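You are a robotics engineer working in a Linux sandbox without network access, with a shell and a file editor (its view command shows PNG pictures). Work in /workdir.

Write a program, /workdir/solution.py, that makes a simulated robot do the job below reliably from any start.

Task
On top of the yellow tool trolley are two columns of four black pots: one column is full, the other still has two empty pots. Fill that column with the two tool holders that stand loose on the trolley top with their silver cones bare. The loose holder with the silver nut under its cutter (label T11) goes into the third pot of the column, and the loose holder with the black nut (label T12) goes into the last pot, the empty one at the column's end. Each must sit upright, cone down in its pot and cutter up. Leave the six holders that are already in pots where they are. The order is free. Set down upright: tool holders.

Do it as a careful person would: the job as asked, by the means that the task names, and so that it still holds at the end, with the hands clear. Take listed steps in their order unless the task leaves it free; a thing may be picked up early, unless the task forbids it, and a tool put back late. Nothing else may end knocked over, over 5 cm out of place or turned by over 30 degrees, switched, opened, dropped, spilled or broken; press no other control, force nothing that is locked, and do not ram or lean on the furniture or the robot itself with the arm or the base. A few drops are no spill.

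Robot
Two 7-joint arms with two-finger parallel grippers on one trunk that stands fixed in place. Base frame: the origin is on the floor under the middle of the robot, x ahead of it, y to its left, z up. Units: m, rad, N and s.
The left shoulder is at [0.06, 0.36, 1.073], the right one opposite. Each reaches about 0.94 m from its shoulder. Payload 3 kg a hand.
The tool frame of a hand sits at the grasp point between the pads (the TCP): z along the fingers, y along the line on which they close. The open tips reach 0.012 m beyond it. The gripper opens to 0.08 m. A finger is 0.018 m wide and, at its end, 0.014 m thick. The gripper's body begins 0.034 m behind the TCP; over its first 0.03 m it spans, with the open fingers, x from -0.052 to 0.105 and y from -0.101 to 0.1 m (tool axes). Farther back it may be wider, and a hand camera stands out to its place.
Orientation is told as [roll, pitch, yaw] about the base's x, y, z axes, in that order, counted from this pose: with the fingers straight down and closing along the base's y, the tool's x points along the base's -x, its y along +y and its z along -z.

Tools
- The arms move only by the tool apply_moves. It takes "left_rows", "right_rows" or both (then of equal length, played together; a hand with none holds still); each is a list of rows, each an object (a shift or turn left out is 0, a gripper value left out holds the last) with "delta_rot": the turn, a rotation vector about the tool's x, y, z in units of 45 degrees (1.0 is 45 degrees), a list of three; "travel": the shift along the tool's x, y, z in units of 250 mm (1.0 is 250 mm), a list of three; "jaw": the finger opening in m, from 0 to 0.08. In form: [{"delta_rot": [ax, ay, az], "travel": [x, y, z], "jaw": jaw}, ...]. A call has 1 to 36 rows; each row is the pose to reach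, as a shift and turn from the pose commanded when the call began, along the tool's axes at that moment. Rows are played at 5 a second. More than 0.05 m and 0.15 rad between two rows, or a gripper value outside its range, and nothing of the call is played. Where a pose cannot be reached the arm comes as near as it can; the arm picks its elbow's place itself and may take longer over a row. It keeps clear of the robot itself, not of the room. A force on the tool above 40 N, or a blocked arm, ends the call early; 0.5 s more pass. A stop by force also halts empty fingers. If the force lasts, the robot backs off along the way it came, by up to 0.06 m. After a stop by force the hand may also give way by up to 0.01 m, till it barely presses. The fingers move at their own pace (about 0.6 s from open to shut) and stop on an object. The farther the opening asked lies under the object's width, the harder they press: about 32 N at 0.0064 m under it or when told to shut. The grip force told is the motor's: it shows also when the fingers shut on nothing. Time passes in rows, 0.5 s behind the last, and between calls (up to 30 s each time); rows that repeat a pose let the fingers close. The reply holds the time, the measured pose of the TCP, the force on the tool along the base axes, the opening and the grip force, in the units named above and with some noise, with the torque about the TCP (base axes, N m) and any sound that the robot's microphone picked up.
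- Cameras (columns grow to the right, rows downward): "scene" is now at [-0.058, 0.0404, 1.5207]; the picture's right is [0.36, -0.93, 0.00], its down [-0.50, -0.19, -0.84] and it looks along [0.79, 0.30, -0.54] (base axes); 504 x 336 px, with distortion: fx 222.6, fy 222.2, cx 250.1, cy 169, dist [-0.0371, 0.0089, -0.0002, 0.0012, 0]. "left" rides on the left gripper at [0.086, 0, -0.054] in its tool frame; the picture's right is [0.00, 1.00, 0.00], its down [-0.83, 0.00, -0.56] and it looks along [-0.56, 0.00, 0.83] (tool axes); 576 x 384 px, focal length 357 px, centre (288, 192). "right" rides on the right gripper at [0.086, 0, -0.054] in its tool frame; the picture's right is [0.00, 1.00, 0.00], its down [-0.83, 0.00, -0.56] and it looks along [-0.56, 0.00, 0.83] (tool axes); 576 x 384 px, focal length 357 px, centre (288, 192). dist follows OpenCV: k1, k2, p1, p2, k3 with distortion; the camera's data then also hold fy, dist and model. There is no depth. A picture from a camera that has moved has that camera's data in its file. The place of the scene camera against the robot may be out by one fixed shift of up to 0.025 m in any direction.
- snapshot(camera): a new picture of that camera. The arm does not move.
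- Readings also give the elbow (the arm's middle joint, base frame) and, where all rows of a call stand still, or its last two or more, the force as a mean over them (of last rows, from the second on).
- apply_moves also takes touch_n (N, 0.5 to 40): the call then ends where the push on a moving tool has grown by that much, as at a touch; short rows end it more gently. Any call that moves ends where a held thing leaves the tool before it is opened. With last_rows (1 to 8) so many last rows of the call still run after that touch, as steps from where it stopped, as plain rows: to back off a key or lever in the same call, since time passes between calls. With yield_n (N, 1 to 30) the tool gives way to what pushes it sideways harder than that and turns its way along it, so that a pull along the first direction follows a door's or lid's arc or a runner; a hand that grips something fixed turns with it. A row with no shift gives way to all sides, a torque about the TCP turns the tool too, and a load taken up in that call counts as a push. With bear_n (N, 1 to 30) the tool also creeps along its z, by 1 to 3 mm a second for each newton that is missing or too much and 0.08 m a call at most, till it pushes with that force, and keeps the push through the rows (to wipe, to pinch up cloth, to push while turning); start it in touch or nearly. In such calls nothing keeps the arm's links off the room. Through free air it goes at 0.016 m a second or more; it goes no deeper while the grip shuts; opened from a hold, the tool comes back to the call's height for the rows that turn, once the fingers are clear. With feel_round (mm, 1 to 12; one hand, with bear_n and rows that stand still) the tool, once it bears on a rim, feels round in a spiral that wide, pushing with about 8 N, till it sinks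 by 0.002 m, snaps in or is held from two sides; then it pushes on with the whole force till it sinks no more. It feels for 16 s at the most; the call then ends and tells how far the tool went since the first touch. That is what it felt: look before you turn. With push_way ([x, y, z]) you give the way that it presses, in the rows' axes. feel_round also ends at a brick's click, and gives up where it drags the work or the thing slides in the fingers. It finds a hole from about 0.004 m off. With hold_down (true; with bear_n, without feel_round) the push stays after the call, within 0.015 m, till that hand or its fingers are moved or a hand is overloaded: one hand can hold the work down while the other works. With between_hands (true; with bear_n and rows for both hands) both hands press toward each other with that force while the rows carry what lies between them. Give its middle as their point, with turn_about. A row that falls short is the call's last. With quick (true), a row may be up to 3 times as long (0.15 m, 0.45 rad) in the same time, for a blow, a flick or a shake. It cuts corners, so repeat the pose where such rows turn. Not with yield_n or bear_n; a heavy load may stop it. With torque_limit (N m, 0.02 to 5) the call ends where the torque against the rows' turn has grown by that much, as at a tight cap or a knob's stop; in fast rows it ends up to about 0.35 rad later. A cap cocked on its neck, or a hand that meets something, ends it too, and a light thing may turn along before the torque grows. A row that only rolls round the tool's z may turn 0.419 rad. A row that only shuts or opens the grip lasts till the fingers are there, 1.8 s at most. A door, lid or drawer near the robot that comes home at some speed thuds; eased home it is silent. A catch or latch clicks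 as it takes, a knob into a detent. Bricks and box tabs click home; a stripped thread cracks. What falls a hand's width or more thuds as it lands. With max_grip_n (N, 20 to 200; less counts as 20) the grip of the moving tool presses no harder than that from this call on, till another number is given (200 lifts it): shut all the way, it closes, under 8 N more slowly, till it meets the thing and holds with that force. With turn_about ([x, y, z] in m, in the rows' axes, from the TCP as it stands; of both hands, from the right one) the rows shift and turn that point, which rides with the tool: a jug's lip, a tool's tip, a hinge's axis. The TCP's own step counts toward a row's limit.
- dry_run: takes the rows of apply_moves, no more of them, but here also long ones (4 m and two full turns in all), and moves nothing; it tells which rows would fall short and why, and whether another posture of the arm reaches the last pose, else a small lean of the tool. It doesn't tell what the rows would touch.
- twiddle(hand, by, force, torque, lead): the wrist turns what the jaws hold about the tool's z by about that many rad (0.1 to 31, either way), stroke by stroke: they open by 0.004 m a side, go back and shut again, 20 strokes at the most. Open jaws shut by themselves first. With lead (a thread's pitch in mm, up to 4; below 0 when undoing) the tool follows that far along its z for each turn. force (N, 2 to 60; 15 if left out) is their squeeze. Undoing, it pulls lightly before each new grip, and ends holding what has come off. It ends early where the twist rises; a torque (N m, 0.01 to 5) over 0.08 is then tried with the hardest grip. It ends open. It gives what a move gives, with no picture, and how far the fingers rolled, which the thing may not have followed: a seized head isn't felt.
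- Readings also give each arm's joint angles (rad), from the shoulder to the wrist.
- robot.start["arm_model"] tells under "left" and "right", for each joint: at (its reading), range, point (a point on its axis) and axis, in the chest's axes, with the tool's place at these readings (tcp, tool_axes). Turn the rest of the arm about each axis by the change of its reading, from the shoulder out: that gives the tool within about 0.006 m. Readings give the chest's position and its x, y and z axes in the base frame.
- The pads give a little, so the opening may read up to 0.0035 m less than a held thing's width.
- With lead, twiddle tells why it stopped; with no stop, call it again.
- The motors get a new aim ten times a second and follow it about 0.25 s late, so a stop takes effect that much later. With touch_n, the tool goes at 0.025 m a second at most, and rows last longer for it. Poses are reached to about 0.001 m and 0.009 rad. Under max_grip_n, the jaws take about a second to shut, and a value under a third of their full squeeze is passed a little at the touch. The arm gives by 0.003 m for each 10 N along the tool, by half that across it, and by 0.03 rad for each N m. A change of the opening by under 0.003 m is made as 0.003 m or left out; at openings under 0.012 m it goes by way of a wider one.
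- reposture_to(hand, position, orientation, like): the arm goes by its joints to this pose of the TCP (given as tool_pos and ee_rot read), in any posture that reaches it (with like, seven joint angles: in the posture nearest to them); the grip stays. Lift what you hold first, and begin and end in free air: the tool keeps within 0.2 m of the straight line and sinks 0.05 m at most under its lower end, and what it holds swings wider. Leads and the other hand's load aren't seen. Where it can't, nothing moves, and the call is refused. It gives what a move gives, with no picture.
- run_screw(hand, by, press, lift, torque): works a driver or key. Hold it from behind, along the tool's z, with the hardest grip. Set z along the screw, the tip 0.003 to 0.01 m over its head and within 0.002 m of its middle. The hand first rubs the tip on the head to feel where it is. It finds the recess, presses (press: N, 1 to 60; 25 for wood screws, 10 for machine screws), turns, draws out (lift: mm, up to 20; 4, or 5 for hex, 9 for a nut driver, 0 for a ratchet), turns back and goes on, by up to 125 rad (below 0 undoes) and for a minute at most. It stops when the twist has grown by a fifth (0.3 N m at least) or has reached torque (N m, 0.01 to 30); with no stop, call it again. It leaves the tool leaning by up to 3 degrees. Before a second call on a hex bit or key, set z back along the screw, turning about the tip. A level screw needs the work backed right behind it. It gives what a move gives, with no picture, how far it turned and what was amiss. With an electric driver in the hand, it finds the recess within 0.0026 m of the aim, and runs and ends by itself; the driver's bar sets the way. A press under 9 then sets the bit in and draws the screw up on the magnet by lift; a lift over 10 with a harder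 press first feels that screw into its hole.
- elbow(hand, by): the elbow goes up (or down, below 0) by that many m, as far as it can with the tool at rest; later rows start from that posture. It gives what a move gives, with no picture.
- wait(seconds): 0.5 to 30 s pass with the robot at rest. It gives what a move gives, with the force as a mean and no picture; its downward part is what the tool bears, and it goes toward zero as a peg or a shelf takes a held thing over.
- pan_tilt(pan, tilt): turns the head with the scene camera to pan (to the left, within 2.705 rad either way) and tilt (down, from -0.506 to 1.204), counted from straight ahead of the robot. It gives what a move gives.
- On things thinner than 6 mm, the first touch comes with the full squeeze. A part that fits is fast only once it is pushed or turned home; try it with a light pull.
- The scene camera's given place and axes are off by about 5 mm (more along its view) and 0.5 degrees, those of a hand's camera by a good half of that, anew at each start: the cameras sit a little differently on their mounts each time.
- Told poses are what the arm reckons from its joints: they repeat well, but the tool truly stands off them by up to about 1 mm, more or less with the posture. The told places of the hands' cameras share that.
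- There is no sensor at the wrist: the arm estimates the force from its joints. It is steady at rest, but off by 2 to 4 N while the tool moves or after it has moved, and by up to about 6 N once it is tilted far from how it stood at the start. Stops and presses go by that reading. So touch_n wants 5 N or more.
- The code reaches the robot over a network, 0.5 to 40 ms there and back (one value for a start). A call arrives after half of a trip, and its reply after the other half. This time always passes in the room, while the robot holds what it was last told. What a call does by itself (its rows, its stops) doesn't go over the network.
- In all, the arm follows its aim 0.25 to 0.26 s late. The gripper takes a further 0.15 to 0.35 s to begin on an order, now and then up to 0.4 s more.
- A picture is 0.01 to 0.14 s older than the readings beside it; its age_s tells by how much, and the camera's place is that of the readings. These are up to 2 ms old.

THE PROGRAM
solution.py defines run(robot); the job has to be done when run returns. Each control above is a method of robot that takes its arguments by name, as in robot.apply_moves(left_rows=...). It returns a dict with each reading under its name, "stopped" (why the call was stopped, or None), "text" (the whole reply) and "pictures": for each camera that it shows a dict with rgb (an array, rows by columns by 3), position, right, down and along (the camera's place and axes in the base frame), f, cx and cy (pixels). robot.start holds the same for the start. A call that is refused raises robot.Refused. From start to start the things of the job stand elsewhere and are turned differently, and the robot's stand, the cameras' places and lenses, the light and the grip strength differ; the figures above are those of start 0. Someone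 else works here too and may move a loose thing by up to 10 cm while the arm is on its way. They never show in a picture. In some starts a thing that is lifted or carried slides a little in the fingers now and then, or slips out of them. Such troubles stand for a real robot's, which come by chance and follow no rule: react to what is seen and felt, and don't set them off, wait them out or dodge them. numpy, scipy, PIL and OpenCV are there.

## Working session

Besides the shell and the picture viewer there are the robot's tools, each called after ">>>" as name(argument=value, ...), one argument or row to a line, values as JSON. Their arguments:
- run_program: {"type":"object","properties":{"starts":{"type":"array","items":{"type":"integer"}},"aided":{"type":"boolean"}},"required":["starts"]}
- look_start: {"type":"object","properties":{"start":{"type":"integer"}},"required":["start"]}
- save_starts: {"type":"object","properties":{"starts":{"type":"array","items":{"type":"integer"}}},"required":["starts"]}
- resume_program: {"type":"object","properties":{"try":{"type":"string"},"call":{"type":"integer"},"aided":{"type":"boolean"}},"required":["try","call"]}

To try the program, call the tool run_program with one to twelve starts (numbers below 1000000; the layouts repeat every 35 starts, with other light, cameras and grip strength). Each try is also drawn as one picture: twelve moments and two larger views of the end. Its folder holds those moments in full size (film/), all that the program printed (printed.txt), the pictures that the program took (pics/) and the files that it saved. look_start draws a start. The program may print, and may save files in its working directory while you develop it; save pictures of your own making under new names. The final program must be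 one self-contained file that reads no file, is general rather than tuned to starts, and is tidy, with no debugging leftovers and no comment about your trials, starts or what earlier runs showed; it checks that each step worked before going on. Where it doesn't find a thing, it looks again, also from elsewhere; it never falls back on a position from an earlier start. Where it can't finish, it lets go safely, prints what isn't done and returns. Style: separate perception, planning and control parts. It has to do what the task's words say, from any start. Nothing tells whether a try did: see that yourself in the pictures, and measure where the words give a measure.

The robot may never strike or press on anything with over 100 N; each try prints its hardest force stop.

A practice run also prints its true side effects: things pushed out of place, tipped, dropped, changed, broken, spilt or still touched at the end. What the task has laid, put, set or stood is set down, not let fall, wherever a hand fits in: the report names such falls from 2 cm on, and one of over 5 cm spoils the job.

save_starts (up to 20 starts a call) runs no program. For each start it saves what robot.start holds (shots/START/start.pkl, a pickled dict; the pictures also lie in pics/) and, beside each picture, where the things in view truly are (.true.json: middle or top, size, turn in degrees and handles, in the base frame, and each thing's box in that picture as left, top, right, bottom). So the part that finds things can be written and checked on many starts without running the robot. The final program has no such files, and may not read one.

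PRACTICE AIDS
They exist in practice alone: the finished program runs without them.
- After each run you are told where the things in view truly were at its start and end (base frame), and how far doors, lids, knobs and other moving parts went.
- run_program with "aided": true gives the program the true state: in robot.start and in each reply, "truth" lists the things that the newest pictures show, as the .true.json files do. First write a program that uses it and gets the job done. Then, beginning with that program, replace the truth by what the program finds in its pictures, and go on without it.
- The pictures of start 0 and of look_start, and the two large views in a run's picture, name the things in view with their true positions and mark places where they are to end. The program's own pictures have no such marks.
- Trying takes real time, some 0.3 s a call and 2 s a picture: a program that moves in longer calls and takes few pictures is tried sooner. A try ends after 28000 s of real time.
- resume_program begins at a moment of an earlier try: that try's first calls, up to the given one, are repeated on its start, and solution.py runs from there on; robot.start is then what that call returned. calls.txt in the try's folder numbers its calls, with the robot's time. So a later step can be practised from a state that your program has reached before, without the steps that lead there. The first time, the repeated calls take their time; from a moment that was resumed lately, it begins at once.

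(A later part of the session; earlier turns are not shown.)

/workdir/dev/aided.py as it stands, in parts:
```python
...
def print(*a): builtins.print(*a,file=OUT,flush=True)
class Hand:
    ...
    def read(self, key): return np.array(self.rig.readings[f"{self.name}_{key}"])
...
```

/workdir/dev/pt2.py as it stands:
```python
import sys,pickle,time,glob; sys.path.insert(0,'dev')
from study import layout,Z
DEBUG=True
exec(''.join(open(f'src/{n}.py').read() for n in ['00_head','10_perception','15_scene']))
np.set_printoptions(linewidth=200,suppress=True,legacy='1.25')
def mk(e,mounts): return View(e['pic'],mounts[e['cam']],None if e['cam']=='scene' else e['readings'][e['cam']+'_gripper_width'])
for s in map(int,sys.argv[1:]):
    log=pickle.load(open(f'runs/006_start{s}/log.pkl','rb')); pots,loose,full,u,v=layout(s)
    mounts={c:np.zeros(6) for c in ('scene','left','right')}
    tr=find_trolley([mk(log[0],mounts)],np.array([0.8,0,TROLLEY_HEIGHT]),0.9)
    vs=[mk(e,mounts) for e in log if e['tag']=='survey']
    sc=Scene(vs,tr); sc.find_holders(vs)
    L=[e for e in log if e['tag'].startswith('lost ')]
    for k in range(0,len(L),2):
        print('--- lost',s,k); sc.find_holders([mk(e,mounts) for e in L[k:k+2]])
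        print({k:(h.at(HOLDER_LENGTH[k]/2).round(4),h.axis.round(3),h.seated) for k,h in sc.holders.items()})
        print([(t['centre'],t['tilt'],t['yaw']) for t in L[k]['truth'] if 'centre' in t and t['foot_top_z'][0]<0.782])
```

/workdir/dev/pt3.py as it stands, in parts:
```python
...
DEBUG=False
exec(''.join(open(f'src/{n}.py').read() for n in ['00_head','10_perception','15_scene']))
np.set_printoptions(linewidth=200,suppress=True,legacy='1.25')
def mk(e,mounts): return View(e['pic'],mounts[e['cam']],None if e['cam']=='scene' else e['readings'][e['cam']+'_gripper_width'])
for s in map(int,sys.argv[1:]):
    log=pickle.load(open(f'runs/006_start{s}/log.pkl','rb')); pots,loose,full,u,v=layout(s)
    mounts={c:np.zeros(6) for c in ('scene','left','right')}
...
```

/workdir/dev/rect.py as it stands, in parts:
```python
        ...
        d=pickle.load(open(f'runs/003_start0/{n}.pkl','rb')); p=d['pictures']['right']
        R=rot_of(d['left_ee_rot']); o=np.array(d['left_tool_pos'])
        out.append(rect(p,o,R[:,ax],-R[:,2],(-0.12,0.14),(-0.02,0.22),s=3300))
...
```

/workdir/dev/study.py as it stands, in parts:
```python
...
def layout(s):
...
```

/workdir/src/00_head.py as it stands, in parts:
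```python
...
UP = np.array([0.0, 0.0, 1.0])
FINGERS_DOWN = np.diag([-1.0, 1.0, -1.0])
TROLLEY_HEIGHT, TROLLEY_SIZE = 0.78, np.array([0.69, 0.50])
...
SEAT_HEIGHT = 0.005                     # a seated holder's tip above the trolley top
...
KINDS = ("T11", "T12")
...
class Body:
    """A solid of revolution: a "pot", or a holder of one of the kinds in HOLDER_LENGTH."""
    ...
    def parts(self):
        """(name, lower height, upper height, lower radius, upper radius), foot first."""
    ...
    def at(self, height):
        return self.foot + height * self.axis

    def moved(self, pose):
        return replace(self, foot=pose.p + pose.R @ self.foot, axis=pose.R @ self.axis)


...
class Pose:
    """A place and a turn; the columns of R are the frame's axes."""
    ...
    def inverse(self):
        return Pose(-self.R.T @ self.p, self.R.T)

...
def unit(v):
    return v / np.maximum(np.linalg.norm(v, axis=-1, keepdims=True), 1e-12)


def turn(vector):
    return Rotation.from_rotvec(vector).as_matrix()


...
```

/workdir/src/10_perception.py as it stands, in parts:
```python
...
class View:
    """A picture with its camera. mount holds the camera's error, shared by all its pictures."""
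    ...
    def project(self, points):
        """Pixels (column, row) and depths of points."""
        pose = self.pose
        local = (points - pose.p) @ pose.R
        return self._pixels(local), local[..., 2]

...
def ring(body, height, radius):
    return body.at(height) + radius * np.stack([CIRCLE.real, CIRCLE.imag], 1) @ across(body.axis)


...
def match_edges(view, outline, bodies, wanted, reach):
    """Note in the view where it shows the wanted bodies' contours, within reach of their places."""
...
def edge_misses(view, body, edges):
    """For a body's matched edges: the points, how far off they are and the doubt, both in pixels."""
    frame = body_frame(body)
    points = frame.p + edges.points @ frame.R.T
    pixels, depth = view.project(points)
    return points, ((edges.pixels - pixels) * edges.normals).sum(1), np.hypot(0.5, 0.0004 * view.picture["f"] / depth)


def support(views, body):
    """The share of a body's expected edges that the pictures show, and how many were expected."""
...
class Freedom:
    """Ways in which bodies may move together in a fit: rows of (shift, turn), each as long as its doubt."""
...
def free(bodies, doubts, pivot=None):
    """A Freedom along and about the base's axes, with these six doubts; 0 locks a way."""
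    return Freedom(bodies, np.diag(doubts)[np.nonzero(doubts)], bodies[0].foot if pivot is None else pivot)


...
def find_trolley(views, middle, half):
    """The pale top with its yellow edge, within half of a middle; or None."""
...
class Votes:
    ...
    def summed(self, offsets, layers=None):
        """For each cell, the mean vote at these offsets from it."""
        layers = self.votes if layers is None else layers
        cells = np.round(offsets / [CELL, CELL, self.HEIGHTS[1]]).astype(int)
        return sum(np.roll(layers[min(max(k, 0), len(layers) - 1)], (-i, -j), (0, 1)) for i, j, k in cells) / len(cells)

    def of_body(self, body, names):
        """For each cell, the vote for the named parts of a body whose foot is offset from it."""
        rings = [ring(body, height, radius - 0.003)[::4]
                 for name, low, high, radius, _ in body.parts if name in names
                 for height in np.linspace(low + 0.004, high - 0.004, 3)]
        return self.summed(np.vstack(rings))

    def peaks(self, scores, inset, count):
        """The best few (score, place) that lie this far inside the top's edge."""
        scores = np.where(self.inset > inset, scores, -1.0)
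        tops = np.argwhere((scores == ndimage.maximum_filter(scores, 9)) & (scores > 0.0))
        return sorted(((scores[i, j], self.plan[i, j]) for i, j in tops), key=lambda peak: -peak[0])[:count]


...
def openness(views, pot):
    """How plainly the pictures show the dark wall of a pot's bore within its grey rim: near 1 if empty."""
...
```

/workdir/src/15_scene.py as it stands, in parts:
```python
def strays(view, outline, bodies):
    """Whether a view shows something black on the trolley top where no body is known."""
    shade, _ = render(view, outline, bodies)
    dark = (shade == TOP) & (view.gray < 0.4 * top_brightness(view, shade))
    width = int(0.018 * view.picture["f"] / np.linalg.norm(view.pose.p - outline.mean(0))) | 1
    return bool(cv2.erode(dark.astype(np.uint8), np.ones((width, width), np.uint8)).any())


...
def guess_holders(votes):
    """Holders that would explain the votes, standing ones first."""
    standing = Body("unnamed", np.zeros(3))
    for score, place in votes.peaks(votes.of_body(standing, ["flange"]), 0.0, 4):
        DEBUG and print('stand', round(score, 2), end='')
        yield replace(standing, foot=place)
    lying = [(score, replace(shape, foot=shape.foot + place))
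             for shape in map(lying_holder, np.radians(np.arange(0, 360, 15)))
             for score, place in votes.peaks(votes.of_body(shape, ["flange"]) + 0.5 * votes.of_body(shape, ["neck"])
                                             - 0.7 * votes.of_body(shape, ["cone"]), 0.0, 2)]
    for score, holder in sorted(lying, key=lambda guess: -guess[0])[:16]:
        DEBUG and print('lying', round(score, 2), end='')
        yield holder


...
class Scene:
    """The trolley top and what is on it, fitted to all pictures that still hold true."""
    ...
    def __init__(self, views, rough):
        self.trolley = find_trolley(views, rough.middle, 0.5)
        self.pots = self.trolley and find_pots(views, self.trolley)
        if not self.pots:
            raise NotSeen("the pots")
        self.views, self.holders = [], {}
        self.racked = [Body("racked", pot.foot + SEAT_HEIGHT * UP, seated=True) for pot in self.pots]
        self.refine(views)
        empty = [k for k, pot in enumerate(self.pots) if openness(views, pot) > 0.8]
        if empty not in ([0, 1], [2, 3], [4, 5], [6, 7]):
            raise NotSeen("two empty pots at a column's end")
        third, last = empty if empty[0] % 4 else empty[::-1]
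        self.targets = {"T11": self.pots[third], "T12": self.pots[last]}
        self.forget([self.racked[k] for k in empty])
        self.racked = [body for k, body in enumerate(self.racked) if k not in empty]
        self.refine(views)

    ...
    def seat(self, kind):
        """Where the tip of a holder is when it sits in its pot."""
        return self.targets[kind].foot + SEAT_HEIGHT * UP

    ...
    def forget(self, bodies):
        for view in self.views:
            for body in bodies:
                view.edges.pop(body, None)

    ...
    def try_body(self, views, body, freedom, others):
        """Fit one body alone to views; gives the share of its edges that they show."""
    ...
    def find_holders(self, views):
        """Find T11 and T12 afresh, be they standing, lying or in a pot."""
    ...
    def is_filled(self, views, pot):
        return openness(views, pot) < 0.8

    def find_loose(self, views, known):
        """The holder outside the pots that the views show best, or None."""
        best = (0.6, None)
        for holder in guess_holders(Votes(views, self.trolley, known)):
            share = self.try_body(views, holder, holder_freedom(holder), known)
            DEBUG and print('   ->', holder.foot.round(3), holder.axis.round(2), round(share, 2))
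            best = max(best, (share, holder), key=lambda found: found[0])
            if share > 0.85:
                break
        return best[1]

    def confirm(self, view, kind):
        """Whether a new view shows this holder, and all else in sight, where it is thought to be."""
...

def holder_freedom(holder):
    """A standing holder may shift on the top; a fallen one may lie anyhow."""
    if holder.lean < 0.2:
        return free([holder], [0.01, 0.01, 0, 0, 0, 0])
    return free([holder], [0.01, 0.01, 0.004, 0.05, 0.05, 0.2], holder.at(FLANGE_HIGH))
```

```bash
cd /workdir && export OMP_NUM_THREADS=1 && python3 - <<'E'
p='src/15_scene.py'; s=open(p).read()
old=s[s.index("    lying = [(score"):s.index("    for score, holder in sorted(lying")]
new='''    lying = []
    for shape in map(lying_holder, np.radians(np.arange(0, 360, 15))):
        aside = 0.04 * unit(np.cross(shape.axis, UP))
        beside = np.array([shape.at(height) + side * aside for height in (0.05, 0.073, 0.095, 0.117) for side in (-1, 1)])
        scores = (votes.of_body(shape, ["flange"]) + 0.5 * votes.of_body(shape, ["neck"])
                  - 0.7 * votes.of_body(shape, ["cone"]) - votes.summed(beside))
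        lying += [(score, replace(shape, foot=shape.foot + place)) for score, place in votes.peaks(scores, 0.0, 2)]
'''
s=s.replace(old,new).replace("[:16]","[:24]")
open(p,'w').write(s)
E
python3 dev/pt2.py 1 | tail -12; python3 - <<'E'
import pickle
log=pickle.load(open('/workdir/runs/006_start1/log.pkl','rb'))
for e in log[-6:]: print(e['tag'],e['readings']['time_s'],[(t['centre'],t['tilt'],t['yaw']) for t in e['truth'] if 'centre' in t and t['foot_top_z'][0]<0.782])
E
tail -12 runs/006_start1/say.txt | cut -c1-300; tail -25 runs/006_start1/calls.txt
```

```text
lying 1.83   -> [ 0.572 -0.395  0.821] [-0.99 -0.08 -0.15] 0.28
lying 1.83   -> [ 0.54  -0.461  0.813] [-0.82  0.56 -0.07] 0.19
lying 1.8   -> [ 0.396 -0.419  0.818] [ 0.99  0.01 -0.16] 0.2
lying 1.8   -> [ 0.402 -0.43   0.825] [ 0.94  0.29 -0.19] 0.3
lying 1.79   -> [ 0.411 -0.394  0.813] [ 0.96 -0.27 -0.11] 0.13
lying 1.79   -> [ 0.566 -0.439  0.826] [-0.84  0.5  -0.23] 0.12
lying 1.77   -> [ 0.568 -0.405  0.826] [-0.98  0.12 -0.17] 0.15
lying 1.74   -> [ 0.513 -0.337  0.821] [-0.27 -0.95 -0.15] 0.32
nut [ 0.743 -0.27   0.784] 0.6108715434869131
nut [ 0.556 -0.354  0.822] 0.1416507790486018
{'T11': (array([ 0.7433, -0.2704,  0.8626]), array([0., 0., 1.]), True), 'T12': (array([ 0.4932, -0.4084,  0.8079]), array([-0.749, -0.642, -0.162]), False)}
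[([0.493, -0.406, 0.81], 99, 142.0)]
gripped T12 133.6 [([0.532, -0.384, 0.863], 0, 74.0)]
lifted T12 135.7 []
above T12 137.7 [([0.497, -0.399, 0.812], 85, 125.0)]
lost T12 144.2 [([0.493, -0.406, 0.81], 99, 142.0)]
lost T12 146.0 [([0.493, -0.406, 0.81], 99, 142.0)]
lostscene 150.2 [([0.493, -0.406, 0.81], 99, 142.0)]
([0.532, -0.384, 0.863], 0, 74.0)
every row is in reach
135.7 move left [ 0.5318 -0.3839  1.0034] [-0.1  0.3 -0.6] [0. 0. 0.] None F [ -0.5  -0.4 -13.3] M [-0.04 -0.37 -0.06] w 0.0466 34.0 q [1.531, 1.183, -0.911, 0.979, 0.15, 0.628, 0.965]  []
lifted ([0.532, -0.384, 0.97], 0, 75.0) [ 0.5319 -0.3837  0.9693]
137.7 move left [ 0.6342 -0.2698  1.0053] [1.2 0.4 1.3] [ 0.    -0.003  0.001] stopped in row 8 (left hand): the held thing left the tool; the commanded pose is now the measured one F [-1.8  0.5 -3.4] M [ 0.13 -0.39 -0.2 ] w 0.0365 0.0 q [1.47, 1.206, -1.054, 1.037, 0.187, 0.794, 1.14]  ['stopped in
above ([0.497, -0.399, 0.812], 85, 125.0) [ 0.6343 -0.2696  0.9712]
139.5 jaw left [ 0.6341 -0.2696  1.0055]   None F [-2.  -0.6 -3.1] M [ 0.22 -0.4  -0.07] w 0.08 0.1 q [1.471, 1.204, -1.052, 1.04, 0.185, 0.792, 1.14]  []
141.1 move left [ 0.6342 -0.2692  1.1499] [ 0.1  0.4 -0.1] [0. 0. 0.] None F [-2.1  0.  -2.9] M [ 0.05 -0.49 -0.11] w 0.08 0.1 q [1.353, 1.093, -1.042, 0.745, 0.15, 1.066, 1.04]  []
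144.2 move left [ 0.6331 -0.0813  1.1744] [-0.2 -0.2 -0.4] [-0.003  0.001 -0.001] None F [-0.4  0.4 -0.5] M [-0.04 -0.11 -0.08] w 0.08 0.0 q [1.0, 0.623, -0.592, 1.011, 0.368, 1.534, -0.539]  []
146.0 move left [ 0.5454 -0.1768  1.1755] [-0.4 -0.8  0.7] [ 0.003 -0.002  0.003] None F [-0.8  0.1 -0.4] M [ 0.01 -0.32 -0.13] w 0.08 0.1 q [1.244, 0.654, -0.696, 0.997, 0.382, 1.546, 0.236]  []
150.2 move left [0.381  0.5004 1.2199] [ 1.   0.4 -0.1] [-0.003  0.     0.   ] None F [-0.1 -1.9 -0.9] M [ 0.2  -0.15 -0.15] w 0.08 0.0 q [0.883, -1.098, -0.73, 2.239, -0.654, 1.81, 0.314]  []
[{'name': 'tool holder', 'centre': [0.743, -0.27, 0.863], 'size': [0.062, 0.062, 0.158], 'yaw': -114.0, 'tilt': 0, 'foot_top_z': [0.784, 0.942]}, {'name': 'tool trolley pot', 'top': [0.743, -0.27, 0.784], 'size': [0.048, 0.048], 'yaw': -180.0}, {'name': 'tool holder', 'centre': [0.493, -0.406, 0.81]
86 124.5 s apply_moves
87 124.5 s snapshot
88 126.3 s apply_moves
89 126.3 s snapshot
90 128.5 s reposture_to
91 129.6 s apply_moves
92 129.6 s snapshot
93 131.3 s apply_moves
94 132.0 s apply_moves
95 132.0 s snapshot
96 133.6 s apply_moves
97 133.6 s snapshot
98 133.8 s dry_run
99 135.7 s apply_moves
100 135.7 s snapshot
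101 137.7 s apply_moves
102 137.7 s snapshot
103 139.5 s apply_moves
104 141.1 s apply_moves
105 144.2 s apply_moves
106 144.2 s snapshot
107 146.0 s apply_moves
108 146.0 s snapshot
109 150.2 s apply_moves
110 150.2 s snapshot
```

```bash
cd /workdir && export OMP_NUM_THREADS=1 && cat > dev/viz.py <<'E'
def overlay(w,scale=2,crop=None):
    im=cv2.resize(w.rgb[:,:,::-1].astype(np.uint8),None,fx=scale,fy=scale,interpolation=cv2.INTER_CUBIC)
    for body,e in w.edges.items():
        pts,miss,d=edge_misses(w,body,e)
        for p,m,dd,q in zip(e.pixels,miss,d,w.project(pts)[0]):
            cv2.circle(im,tuple(int(round(x)) for x in (p+.5)*scale-.5),1,(0,255,0) if abs(m)<2*dd else (0,0,255),-1)
            if abs(m)>=2*dd: cv2.circle(im,tuple(int(round(x)) for x in (q+.5)*scale-.5),1,(255,0,255),-1)
    if crop is not None:
        c=(w.project(crop)[0]*scale).astype(int); im=cv2.getRectSubPix(im,(700,600),(float(c[0]),float(c[1])))
    return im
E
cat >> dev/pt2.py <<'E'
exec(open('dev/viz.py').read())
h=sc.holders['T12']; cv2.imwrite('dev/m.png',np.hstack([overlay(w,4,h.at(.08)) for w in sc.views[-2:]]))
print(support(sc.views[-2:],h))
E
python3 dev/pt2.py 1 | tail -32 | cut -c1-100
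```

```text
stand 0.2   -> [ 1.025 -0.443  0.779] [0. 0. 1.] 0.36
stand 0.17   -> [ 0.893 -0.525  0.779] [0. 0. 1.] 0.0
stand 0.17   -> [ 0.893 -0.516  0.779] [0. 0. 1.] 0.0
lying 2.19   -> [ 0.556 -0.354  0.822] [-0.75 -0.64 -0.17] 0.82
lying 2.14   -> [ 0.445 -0.476  0.822] [ 0.53  0.83 -0.16] 0.19
lying 2.11   -> [ 0.425 -0.459  0.816] [ 0.77  0.63 -0.14] 0.14
lying 2.07   -> [ 0.521 -0.335  0.824] [-0.36 -0.92 -0.17] 0.32
lying 2.06   -> [ 0.481 -0.496  0.818] [-0.06  0.99 -0.16] 0.4
lying 2.05   -> [ 0.517 -0.476  0.819] [-0.51  0.86 -0.09] 0.25
lying 2.05   -> [ 0.514 -0.494  0.824] [-0.35  0.92 -0.19] 0.17
lying 2.01   -> [ 0.462 -0.492  0.819] [ 0.21  0.97 -0.14] 0.32
lying 1.97   -> [ 0.428 -0.359  0.819] [ 0.62 -0.77 -0.16] 0.2
lying 1.96   -> [ 0.549 -0.44   0.818] [-0.96  0.26 -0.12] 0.19
lying 1.93   -> [ 0.556 -0.355  0.822] [-0.75 -0.64 -0.17] 0.82
lying 1.9   -> [ 0.427 -0.366  0.818] [ 0.66 -0.73 -0.17] 0.22
lying 1.89   -> [ 0.569 -0.396  0.823] [-0.94 -0.3  -0.15] 0.16
lying 1.88   -> [ 0.448 -0.338  0.822] [ 0.43 -0.89 -0.15] 0.09
lying 1.87   -> [ 0.538 -0.468  0.825] [-0.72  0.65 -0.22] 0.22
lying 1.86   -> [ 0.463 -0.351  0.823] [ 0.19 -0.96 -0.21] 0.27
lying 1.83   -> [ 0.572 -0.395  0.821] [-0.99 -0.08 -0.15] 0.28
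lying 1.83   -> [ 0.54  -0.461  0.813] [-0.82  0.56 -0.07] 0.19
lying 1.8   -> [ 0.396 -0.419  0.818] [ 0.99  0.01 -0.16] 0.2
lying 1.8   -> [ 0.402 -0.43   0.825] [ 0.94  0.29 -0.19] 0.3
lying 1.79   -> [ 0.411 -0.394  0.813] [ 0.96 -0.27 -0.11] 0.13
lying 1.79   -> [ 0.566 -0.439  0.826] [-0.84  0.5  -0.23] 0.12
lying 1.77   -> [ 0.568 -0.405  0.826] [-0.98  0.12 -0.17] 0.15
lying 1.74   -> [ 0.513 -0.337  0.821] [-0.27 -0.95 -0.15] 0.32
nut [ 0.743 -0.27   0.784] 0.6108715434869131
nut [ 0.556 -0.354  0.822] 0.1416507790486018
{'T11': (array([ 0.7433, -0.2704,  0.8626]), array([0., 0., 1.]), True), 'T12': (array([ 0.4932, -0.
[([0.493, -0.406, 0.81], 99, 142.0)]
(0.875, 232)
```

View /workdir/dev/m.png

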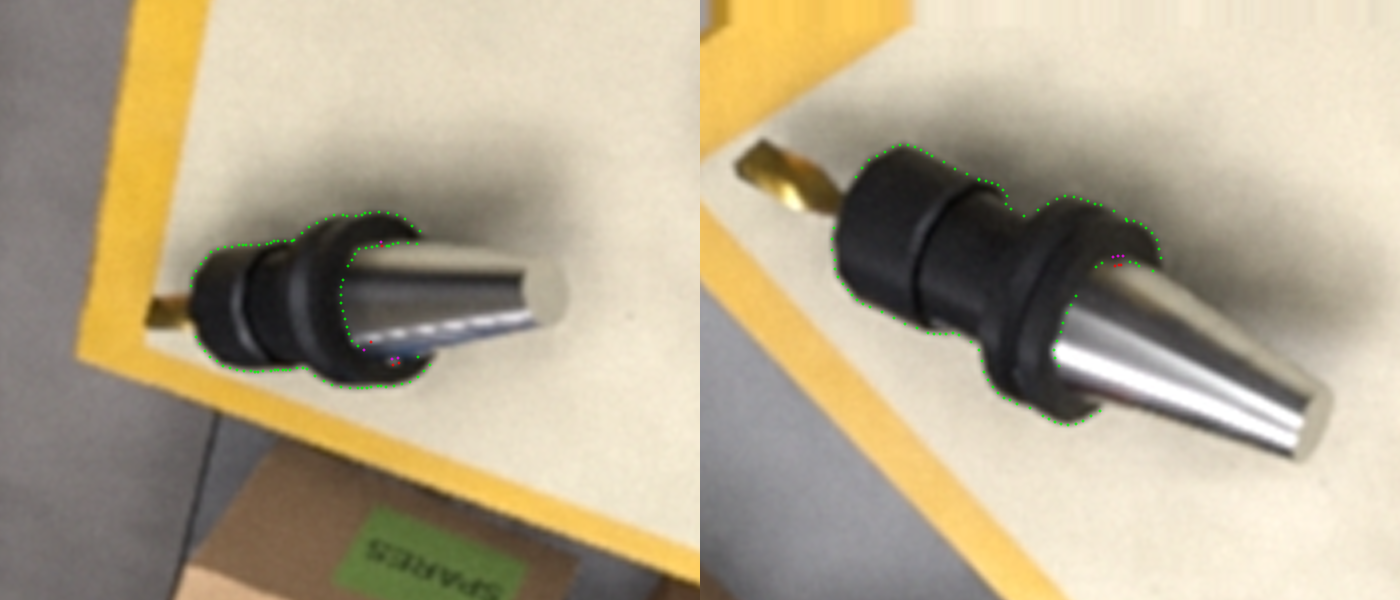

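```bash
cd /workdir && export OMP_NUM_THREADS=1 && python3 - <<'E'
p='src/15_scene.py'; s=open(p).read()
s=s.replace("if share > 0.85:","if share > 0.78:")
s=s.replace("if openness(views, pot) > 0.8]","if openness(views, pot) > 0.7]")
s=s.replace('''        return openness(views, pot) < 0.8
''','''        guesses = [Body(kind, pot.foot + SEAT_HEIGHT * UP, seated=True) for kind in KINDS]
        return openness(views, pot) < 0.7 and any(
            self.try_body(views, guess, free([guess], [0.001] * 3 + [0] * 3), self.bodies) > 0.6 for guess in guesses)
''')
s=s.replace('''

def holder_freedom''','''
    def find_held(self, view, tool, held):
        """A held holder (in the tool frame) as the hand's own view shows it, or None."""
        ways = np.kron(np.eye(2), tool.R.T) * np.array([[0.003], [0.0005], [0.003], [0.01], [0.06], [0.01]])
        best = (0.6, None)
        for slide in np.arange(0.0, 0.04, 0.005):
            holder = replace(held, foot=held.at(-slide), seated=False).moved(tool)
            share = self.try_body([view], holder, Freedom([holder], ways, tool.p), self.bodies)
            DEBUG and print('   slide', slide, round(share, 2), holder.moved(tool.inverse()).foot.round(4))
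            best = max(best, (share, holder), key=lambda found: found[0])
            if share > 0.85:
                break
        return best[1] and best[1].moved(tool.inverse())


def holder_freedom''')
open(p,'w').write(s)
E
cat > dev/pt4.py <<'E'
import sys,pickle,time,glob; sys.path.insert(0,'dev')
from study import layout,Z
DEBUG=False
exec(''.join(open(f'src/{n}.py').read() for n in ['00_head','10_perception','15_scene']))
exec(open('dev/viz.py').read())
np.set_printoptions(linewidth=200,suppress=True,legacy='1.25')
def mk(e,mounts): return View(e['pic'],mounts[e['cam']],None if e['cam']=='scene' else e['readings'][e['cam']+'_gripper_width'])
def tool(e): r=e['readings']; c=e['cam']; return Pose(np.array(r[c+'_tool_pos']),Rotation.from_euler('xyz',r[c+'_ee_rot']).as_matrix()@FINGERS_DOWN)
ims=[]
for s in map(int,sys.argv[1:]):
    log=pickle.load(open(f'runs/006_start{s}/log.pkl','rb')); pots,loose,full,u,v=layout(s)
    mounts={c:np.zeros(6) for c in ('scene','left','right')}
    tr=find_trolley([mk(log[0],mounts)],np.array([0.8,0,TROLLEY_HEIGHT]),0.9)
    vs=[mk(e,mounts) for e in log if e['tag']=='survey']
    sc=Scene(vs,tr); sc.find_holders(vs); held=None
    for e in log:
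        tag=e['tag'].split()
        if len(tag)<2: continue
        tag,k=tag; w=mk(e,mounts)
        if tag in('close','pre','at','gripped'):
            if k not in sc.holders: sc.holders[k]=last
            ok=sc.confirm(w,k)
            if not ok: print(s,e['tag'],'NOT CONFIRMED',support([w],sc.holders[k]),strays(w,sc.trolley.outline,sc.bodies))
            if tag=='gripped':
                last=sc.holders.pop(k); held=last.moved(tool(e).inverse()); sc.forget([])
        if tag in('gripped','lifted','above','seated') and e['readings'][e['cam']+'_gripper_width']>.04:
            T=tool(e); out=[]
            for sl,a in [(0,0),(.004,0),(.012,0),(.02,0),(0,.08),(0,-.08),(.008,.12),(.008,-.12)]:
                R=turn([0,a,0]); prior=replace(held,foot=R@held.at(sl),axis=R@held.axis)
                f=sc.find_held(w,T,prior)
                out.append('   none    ' if f is None else '%5.1f,%5.1f'%tuple(1e3*np.array([(f.foot-held.foot)@np.cross([0,1,0],held.axis),(f.foot-held.foot)@held.axis])))
            print(s,e['tag'][:7].ljust(7),k,' |'.join(out))
        if tag=='after':
            sc.holders[k]=Body(k,sc.seat(k),seated=True); print(s,e['tag'],sc.confirm(w,k),support([w],sc.holders[k]))
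E
python3 dev/pt4.py 0 1 2 4 6 8 13 16
```

```text
0 gripped T11    none     |   none     |   none     |   none     |   none     |   none     |   none     |   none    
0 gripped T11    none     |   none     |   none     |   none     |   none     |   none     |   none     |   none    
0 lifted  T11  -8.8,-25.4 |   none     | -7.0, 14.6 | -6.2, 14.7 |   none     |   none     |   none     |   none    
0 above T T11   1.8, -0.9 | -0.1,  4.9 |   none     |  2.3, -0.5 |   none     |  2.6, -0.4 |  1.2, -1.2 |  2.2, -1.1
0 seated  T11    none     |   none     |   none     |   none     |-16.6,-24.0 |   none     |   none     |   none    
0 after T11 True (0.8125, 32)
0 gripped T12    none     |   none     |   none     |   none     |   none     |   none     |   none     |   none    
0 lifted  T12    none     |   none     |   none     | -7.3, 16.1 |   none     |   none     |   none     |   none    
0 above T T12  -1.2, -1.0 | -1.3, -1.0 | -0.2, -0.6 | -1.1, -0.9 | -1.5, -1.3 | -0.8, -1.2 | -1.4, -1.0 |  4.3,  2.9
0 seated  T12    none     |   none     |   none     |   none     |   none     |   none     |   none     |   none    
0 after T12 False (0.625, 8)
1 gripped T11    none     |   none     |   none     |   none     |   none     |   none     | -5.8, -1.6 |   none    
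1 lifted  T11    none     |   none     |   none     |   none     |   none     |   none     |   none     |   none    
1 above T T11    none     |   none     | -2.2, -0.8 |   none     | -2.8, -1.1 |   none     |   none     | -1.6, -0.7
1 seated  T11    none     |   none     |   none     |   none     |   none     |   none     |   none     |   none    
1 after T11 True (0.8888888888888888, 27)
1 gripped T12  -1.1,  0.3 | -1.0,  0.0 | -0.9,  0.3 | -1.0,  0.2 | -3.0,  0.1 |   none     | -5.2, -1.0 |  1.1,  0.8
1 gripped T12  -2.8, -0.2 | -3.4, -1.0 |   none     |   none     |   none     |   none     |   none     |   none    
1 gripped T12    none     |   none     |   none     |   none     |   none     |   none     |   none     |  2.2,  1.3
1 lifted  T12    none     |   none     |   none     |   none     |   none     |   none     |   none     |   none    
2 gripped T11   2.0,  0.1 |  1.9,  0.1 |  1.9,  0.1 |  1.9,  0.1 |  0.3,  0.3 |  2.1,  0.0 |  1.5,  0.0 |  2.1,  0.1
2 gripped T11   2.8, -0.0 |  3.5,  0.2 |  3.1,  0.2 |  1.3,  0.5 |  2.5, -0.1 |  3.1,  0.0 |  2.3, -0.1 |  2.8,  0.3
2 close T11 NOT CONFIRMED (0.24528301886792453, 53) False
2 gripped T11   3.5,  0.2 |  3.4,  0.2 |  0.8,  0.6 |  3.3,  0.3 |  0.9,  0.5 |  3.6,  0.2 | -0.5,  0.6 |  9.4,  2.6
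2 lifted  T11   4.3, -0.2 |  4.3, -0.1 |  4.2,  0.2 |  3.9,  0.0 |  3.9, -0.2 |  4.4, -0.2 |  2.8, -0.0 |  7.2,  1.7
2 above T T11   0.5, -1.0 |  0.5, -1.1 |  0.8, -0.8 |  0.7, -1.0 |  0.1, -1.1 |  1.3, -0.7 | -0.4, -1.5 |  2.1, -0.3
2 seated  T11  -1.5, -1.4 |   none     |   none     | -1.5, -1.4 |   none     |   none     |   none     |   none    
2 after T11 True (0.8809523809523809, 42)
2 gripped T12    none     |   none     |   none     |   none     |   none     |   none     |   none     |   none    
2 lifted  T12   0.8,  0.4 |  0.8,  0.7 | -4.0,  3.2 |  1.2,  1.3 |  0.5,  0.3 |  1.1,  0.5 |  0.3,  0.5 |  1.2,  0.7
2 above T T12  -0.5,  0.9 | -0.4,  1.1 | -4.2,  4.3 | -0.6,  1.2 | -0.8,  0.8 |  0.1,  0.8 | -0.9,  0.7 |  0.3,  1.0
2 seated  T12    none     |   none     |   none     |   none     |   none     |   none     |   none     |   none    
2 after T12 False (0.0, 0)
4 gripped T11   1.3,  0.2 |  1.3,  0.4 |  1.9,  0.3 |  1.6,  0.3 |  1.7,  0.3 |  1.6,  0.2 |  1.6,  0.3 |  7.3,  2.1
4 lifted  T11   2.3,  0.2 |  2.3,  0.1 |  1.4,  0.3 |  2.1,  0.2 |   none     |  2.4,  0.2 |   none     |  2.5,  0.1
4 above T T11   1.0,  0.2 | -0.0,  0.8 |  1.2,  0.5 |  0.5,  0.8 |  0.4,  0.2 |  1.5,  0.4 | -0.0,  0.0 |  2.0,  0.6
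4 seated  T11   0.4,  0.1 |   none     |  0.4,  0.2 |   none     |-18.5,-30.8 |  0.6,  0.1 |   none     |   none    
4 after T11 True (1.0, 31)
4 gripped T12  -3.2, -0.8 | -0.8,  1.7 | -2.6,  0.1 |  3.1,  4.5 | -4.2, -1.0 | -1.9, -0.3 | -4.9, -1.1 |  4.7,  5.1
4 lifted  T12  -3.0, -0.8 | -3.6, -1.1 | -5.5,  3.7 | -1.0,  1.2 | -1.6,  0.7 | -0.7,  0.9 | -1.9,  0.8 | -0.3,  0.8
4 above T T12  -3.5, -1.0 | -3.1, -0.9 | -1.2,  0.9 | -3.0, -0.8 | -5.3, -1.7 | -1.8, -0.3 | -1.7,  0.7 | -0.4, -0.1
4 seated  T12    none     |   none     |   none     |   none     |   none     |   none     |   none     |   none    
4 after T12 False (0.8333333333333334, 6)
6 gripped T11    none     | -0.8, -0.5 | -0.0, -0.3 |   none     |   none     |  1.9,  0.2 |   none     |  3.4,  0.7
6 lifted  T11  -1.3, -0.5 | -1.3,  0.1 | -1.2, -0.2 | -1.5, -0.6 | -2.3, -0.2 | -0.3, -0.3 | -2.6, -0.1 |  0.9,  0.1
6 above T T11  -0.9, -0.6 | -0.6, -0.6 | -1.1, -0.8 | -1.9, -0.8 | -1.7, -0.8 | -0.8, -0.8 | -3.0, -1.2 |  0.0, -0.7
6 seated  T11    none     | 10.0,-21.8 | 11.2,-21.8 |   none     | -8.7,-34.8 | 11.5,-21.5 |   none     |  7.1,  1.0
6 after T11 True (0.7, 30)
6 gripped T12  -4.1, -1.2 |  2.1,  3.5 | -3.0,  5.6 |  2.6,  3.5 | -4.5, -1.1 | -3.6, -1.1 | -8.6,  3.6 |  3.5,  3.6
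6 lifted  T12    none     |   none     |   none     |   none     |   none     |   none     |   none     |   none    
6 above T T12  -3.2, -0.4 | -2.1,  0.6 | -2.4,  0.4 | -2.0,  0.9 | -3.6, -0.5 | -2.6, -0.4 | -2.7,  1.3 | -1.5,  0.8
6 seated  T12    none     |   none     |   none     |   none     |   none     |   none     |   none     |   none    
6 after T12 False (0.0, 0)
8 gripped T11    none     |   none     |   none     |   none     |   none     |   none     |   none     |   none    
8 lifted  T11    none     |   none     |   none     |   none     |   none     |   none     |   none     |   none    
8 above T T11  -3.6, -1.0 | -4.2, -1.3 | -6.3,  4.0 |-10.3, 16.7 | -4.2, -1.1 |   none     | -6.2,  3.8 | -2.9, -1.0
8 seated  T11    none     |   none     |   none     |   none     |   none     |   none     |-14.0,-27.6 |   none    
8 after T11 True (0.9615384615384616, 26)
8 gripped T12    none     |   none     |   none     | -5.7, 16.3 |   none     |   none     |   none     |   none    
8 lifted  T12  -2.6, -0.1 | -2.1,  0.5 | -2.3,  0.2 | -2.6, -0.2 | -2.6, -0.0 | -2.1,  0.1 | -2.9, -0.3 | -1.6,  0.6
8 above T T12  -3.3, -0.7 | -3.0, -0.5 | -3.3, -0.7 | -3.3, -0.7 | -3.5, -0.8 | -3.0, -0.7 | -3.7, -0.8 | -1.4,  0.2
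8 seated  T12    none     |   none     |   none     |   none     |   none     |   none     |   none     |   none    
8 after T12 False (1.0, 5)
13 gripped T11    none     |   none     |   none     |   none     |   none     |   none     |   none     | 15.6,  6.2
13 lifted  T11    none     |   none     |   none     |   none     |   none     |   none     |   none     |   none    
13 above T T11  -2.5, -0.7 | -1.9,  0.4 | -1.6,  1.1 | -2.0, -0.0 | -2.3, -0.2 | -2.1, -0.7 | -2.2,  0.5 | -0.4,  1.5
13 seated  T11    none     |   none     |   none     |   none     |   none     |   none     |   none     |   none    
13 after T11 True (0.7307692307692307, 26)
13 gripped T12    none     |   none     |   none     |   none     |   none     |   none     |   none     |   none    
13 lifted  T12    none     |   none     |   none     |   none     |   none     |   none     |   none     |   none    
13 above T T12    none     |   none     |   none     |   none     |   none     |   none     |   none     |   none    
13 seated  T12    none     |   none     |   none     |   none     |   none     |   none     |   none     |   none    
13 after T12 True (1.0, 22)
16 gripped T11    none     |   none     |   none     |   none     |   none     |   none     |   none     |   none    
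```

```bash
cd /workdir && export OMP_NUM_THREADS=1 && python3 - <<'E'
s=open('dev/pt4.py').read()
old=s[s.index("            T=tool(e); out=[]"):s.index("        if tag=='after'")]
new='''            T=tool(e); b=held.moved(T)
            if tag in ('lifted','above'):
                match_edges(w,sc.trolley.outline,sc.bodies+[b],[b],0.003); im=overlay(w,1)
                for name,lo,hi,r0,r1 in b.parts[:4]:
                    for hh,rr in((lo,r0),(hi,r1)):
                        px,d=w.project(ring(b,hh,rr))
                        for p in px[d>.02]: cv2.circle(im,(int(p[0]),int(p[1])),1,(255,128,0),-1)
                cv2.putText(im,'%d %s %s'%(s,e['tag'],np.round(support([w],b),2)),(5,375),0,0.6,(255,0,255),2); ims.append((255*(im/255.)**.7).astype(np.uint8))
'''
s=s.replace(old,new)+'''
while len(ims)%3: ims.append(ims[0]*0)
cv2.imwrite('dev/m.png',np.vstack([np.hstack(ims[i:i+3]) for i in range(0,len(ims),3)]))
'''
open('dev/pt5.py','w').write(s)
E
python3 dev/pt5.py 0 8 13
```

```text
0 after T11 True (0.8125, 32)
0 after T12 False (0.625, 8)
8 after T11 True (0.9615384615384616, 26)
8 after T12 False (1.0, 5)
13 after T11 True (0.7307692307692307, 26)
13 after T12 True (1.0, 22)
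```

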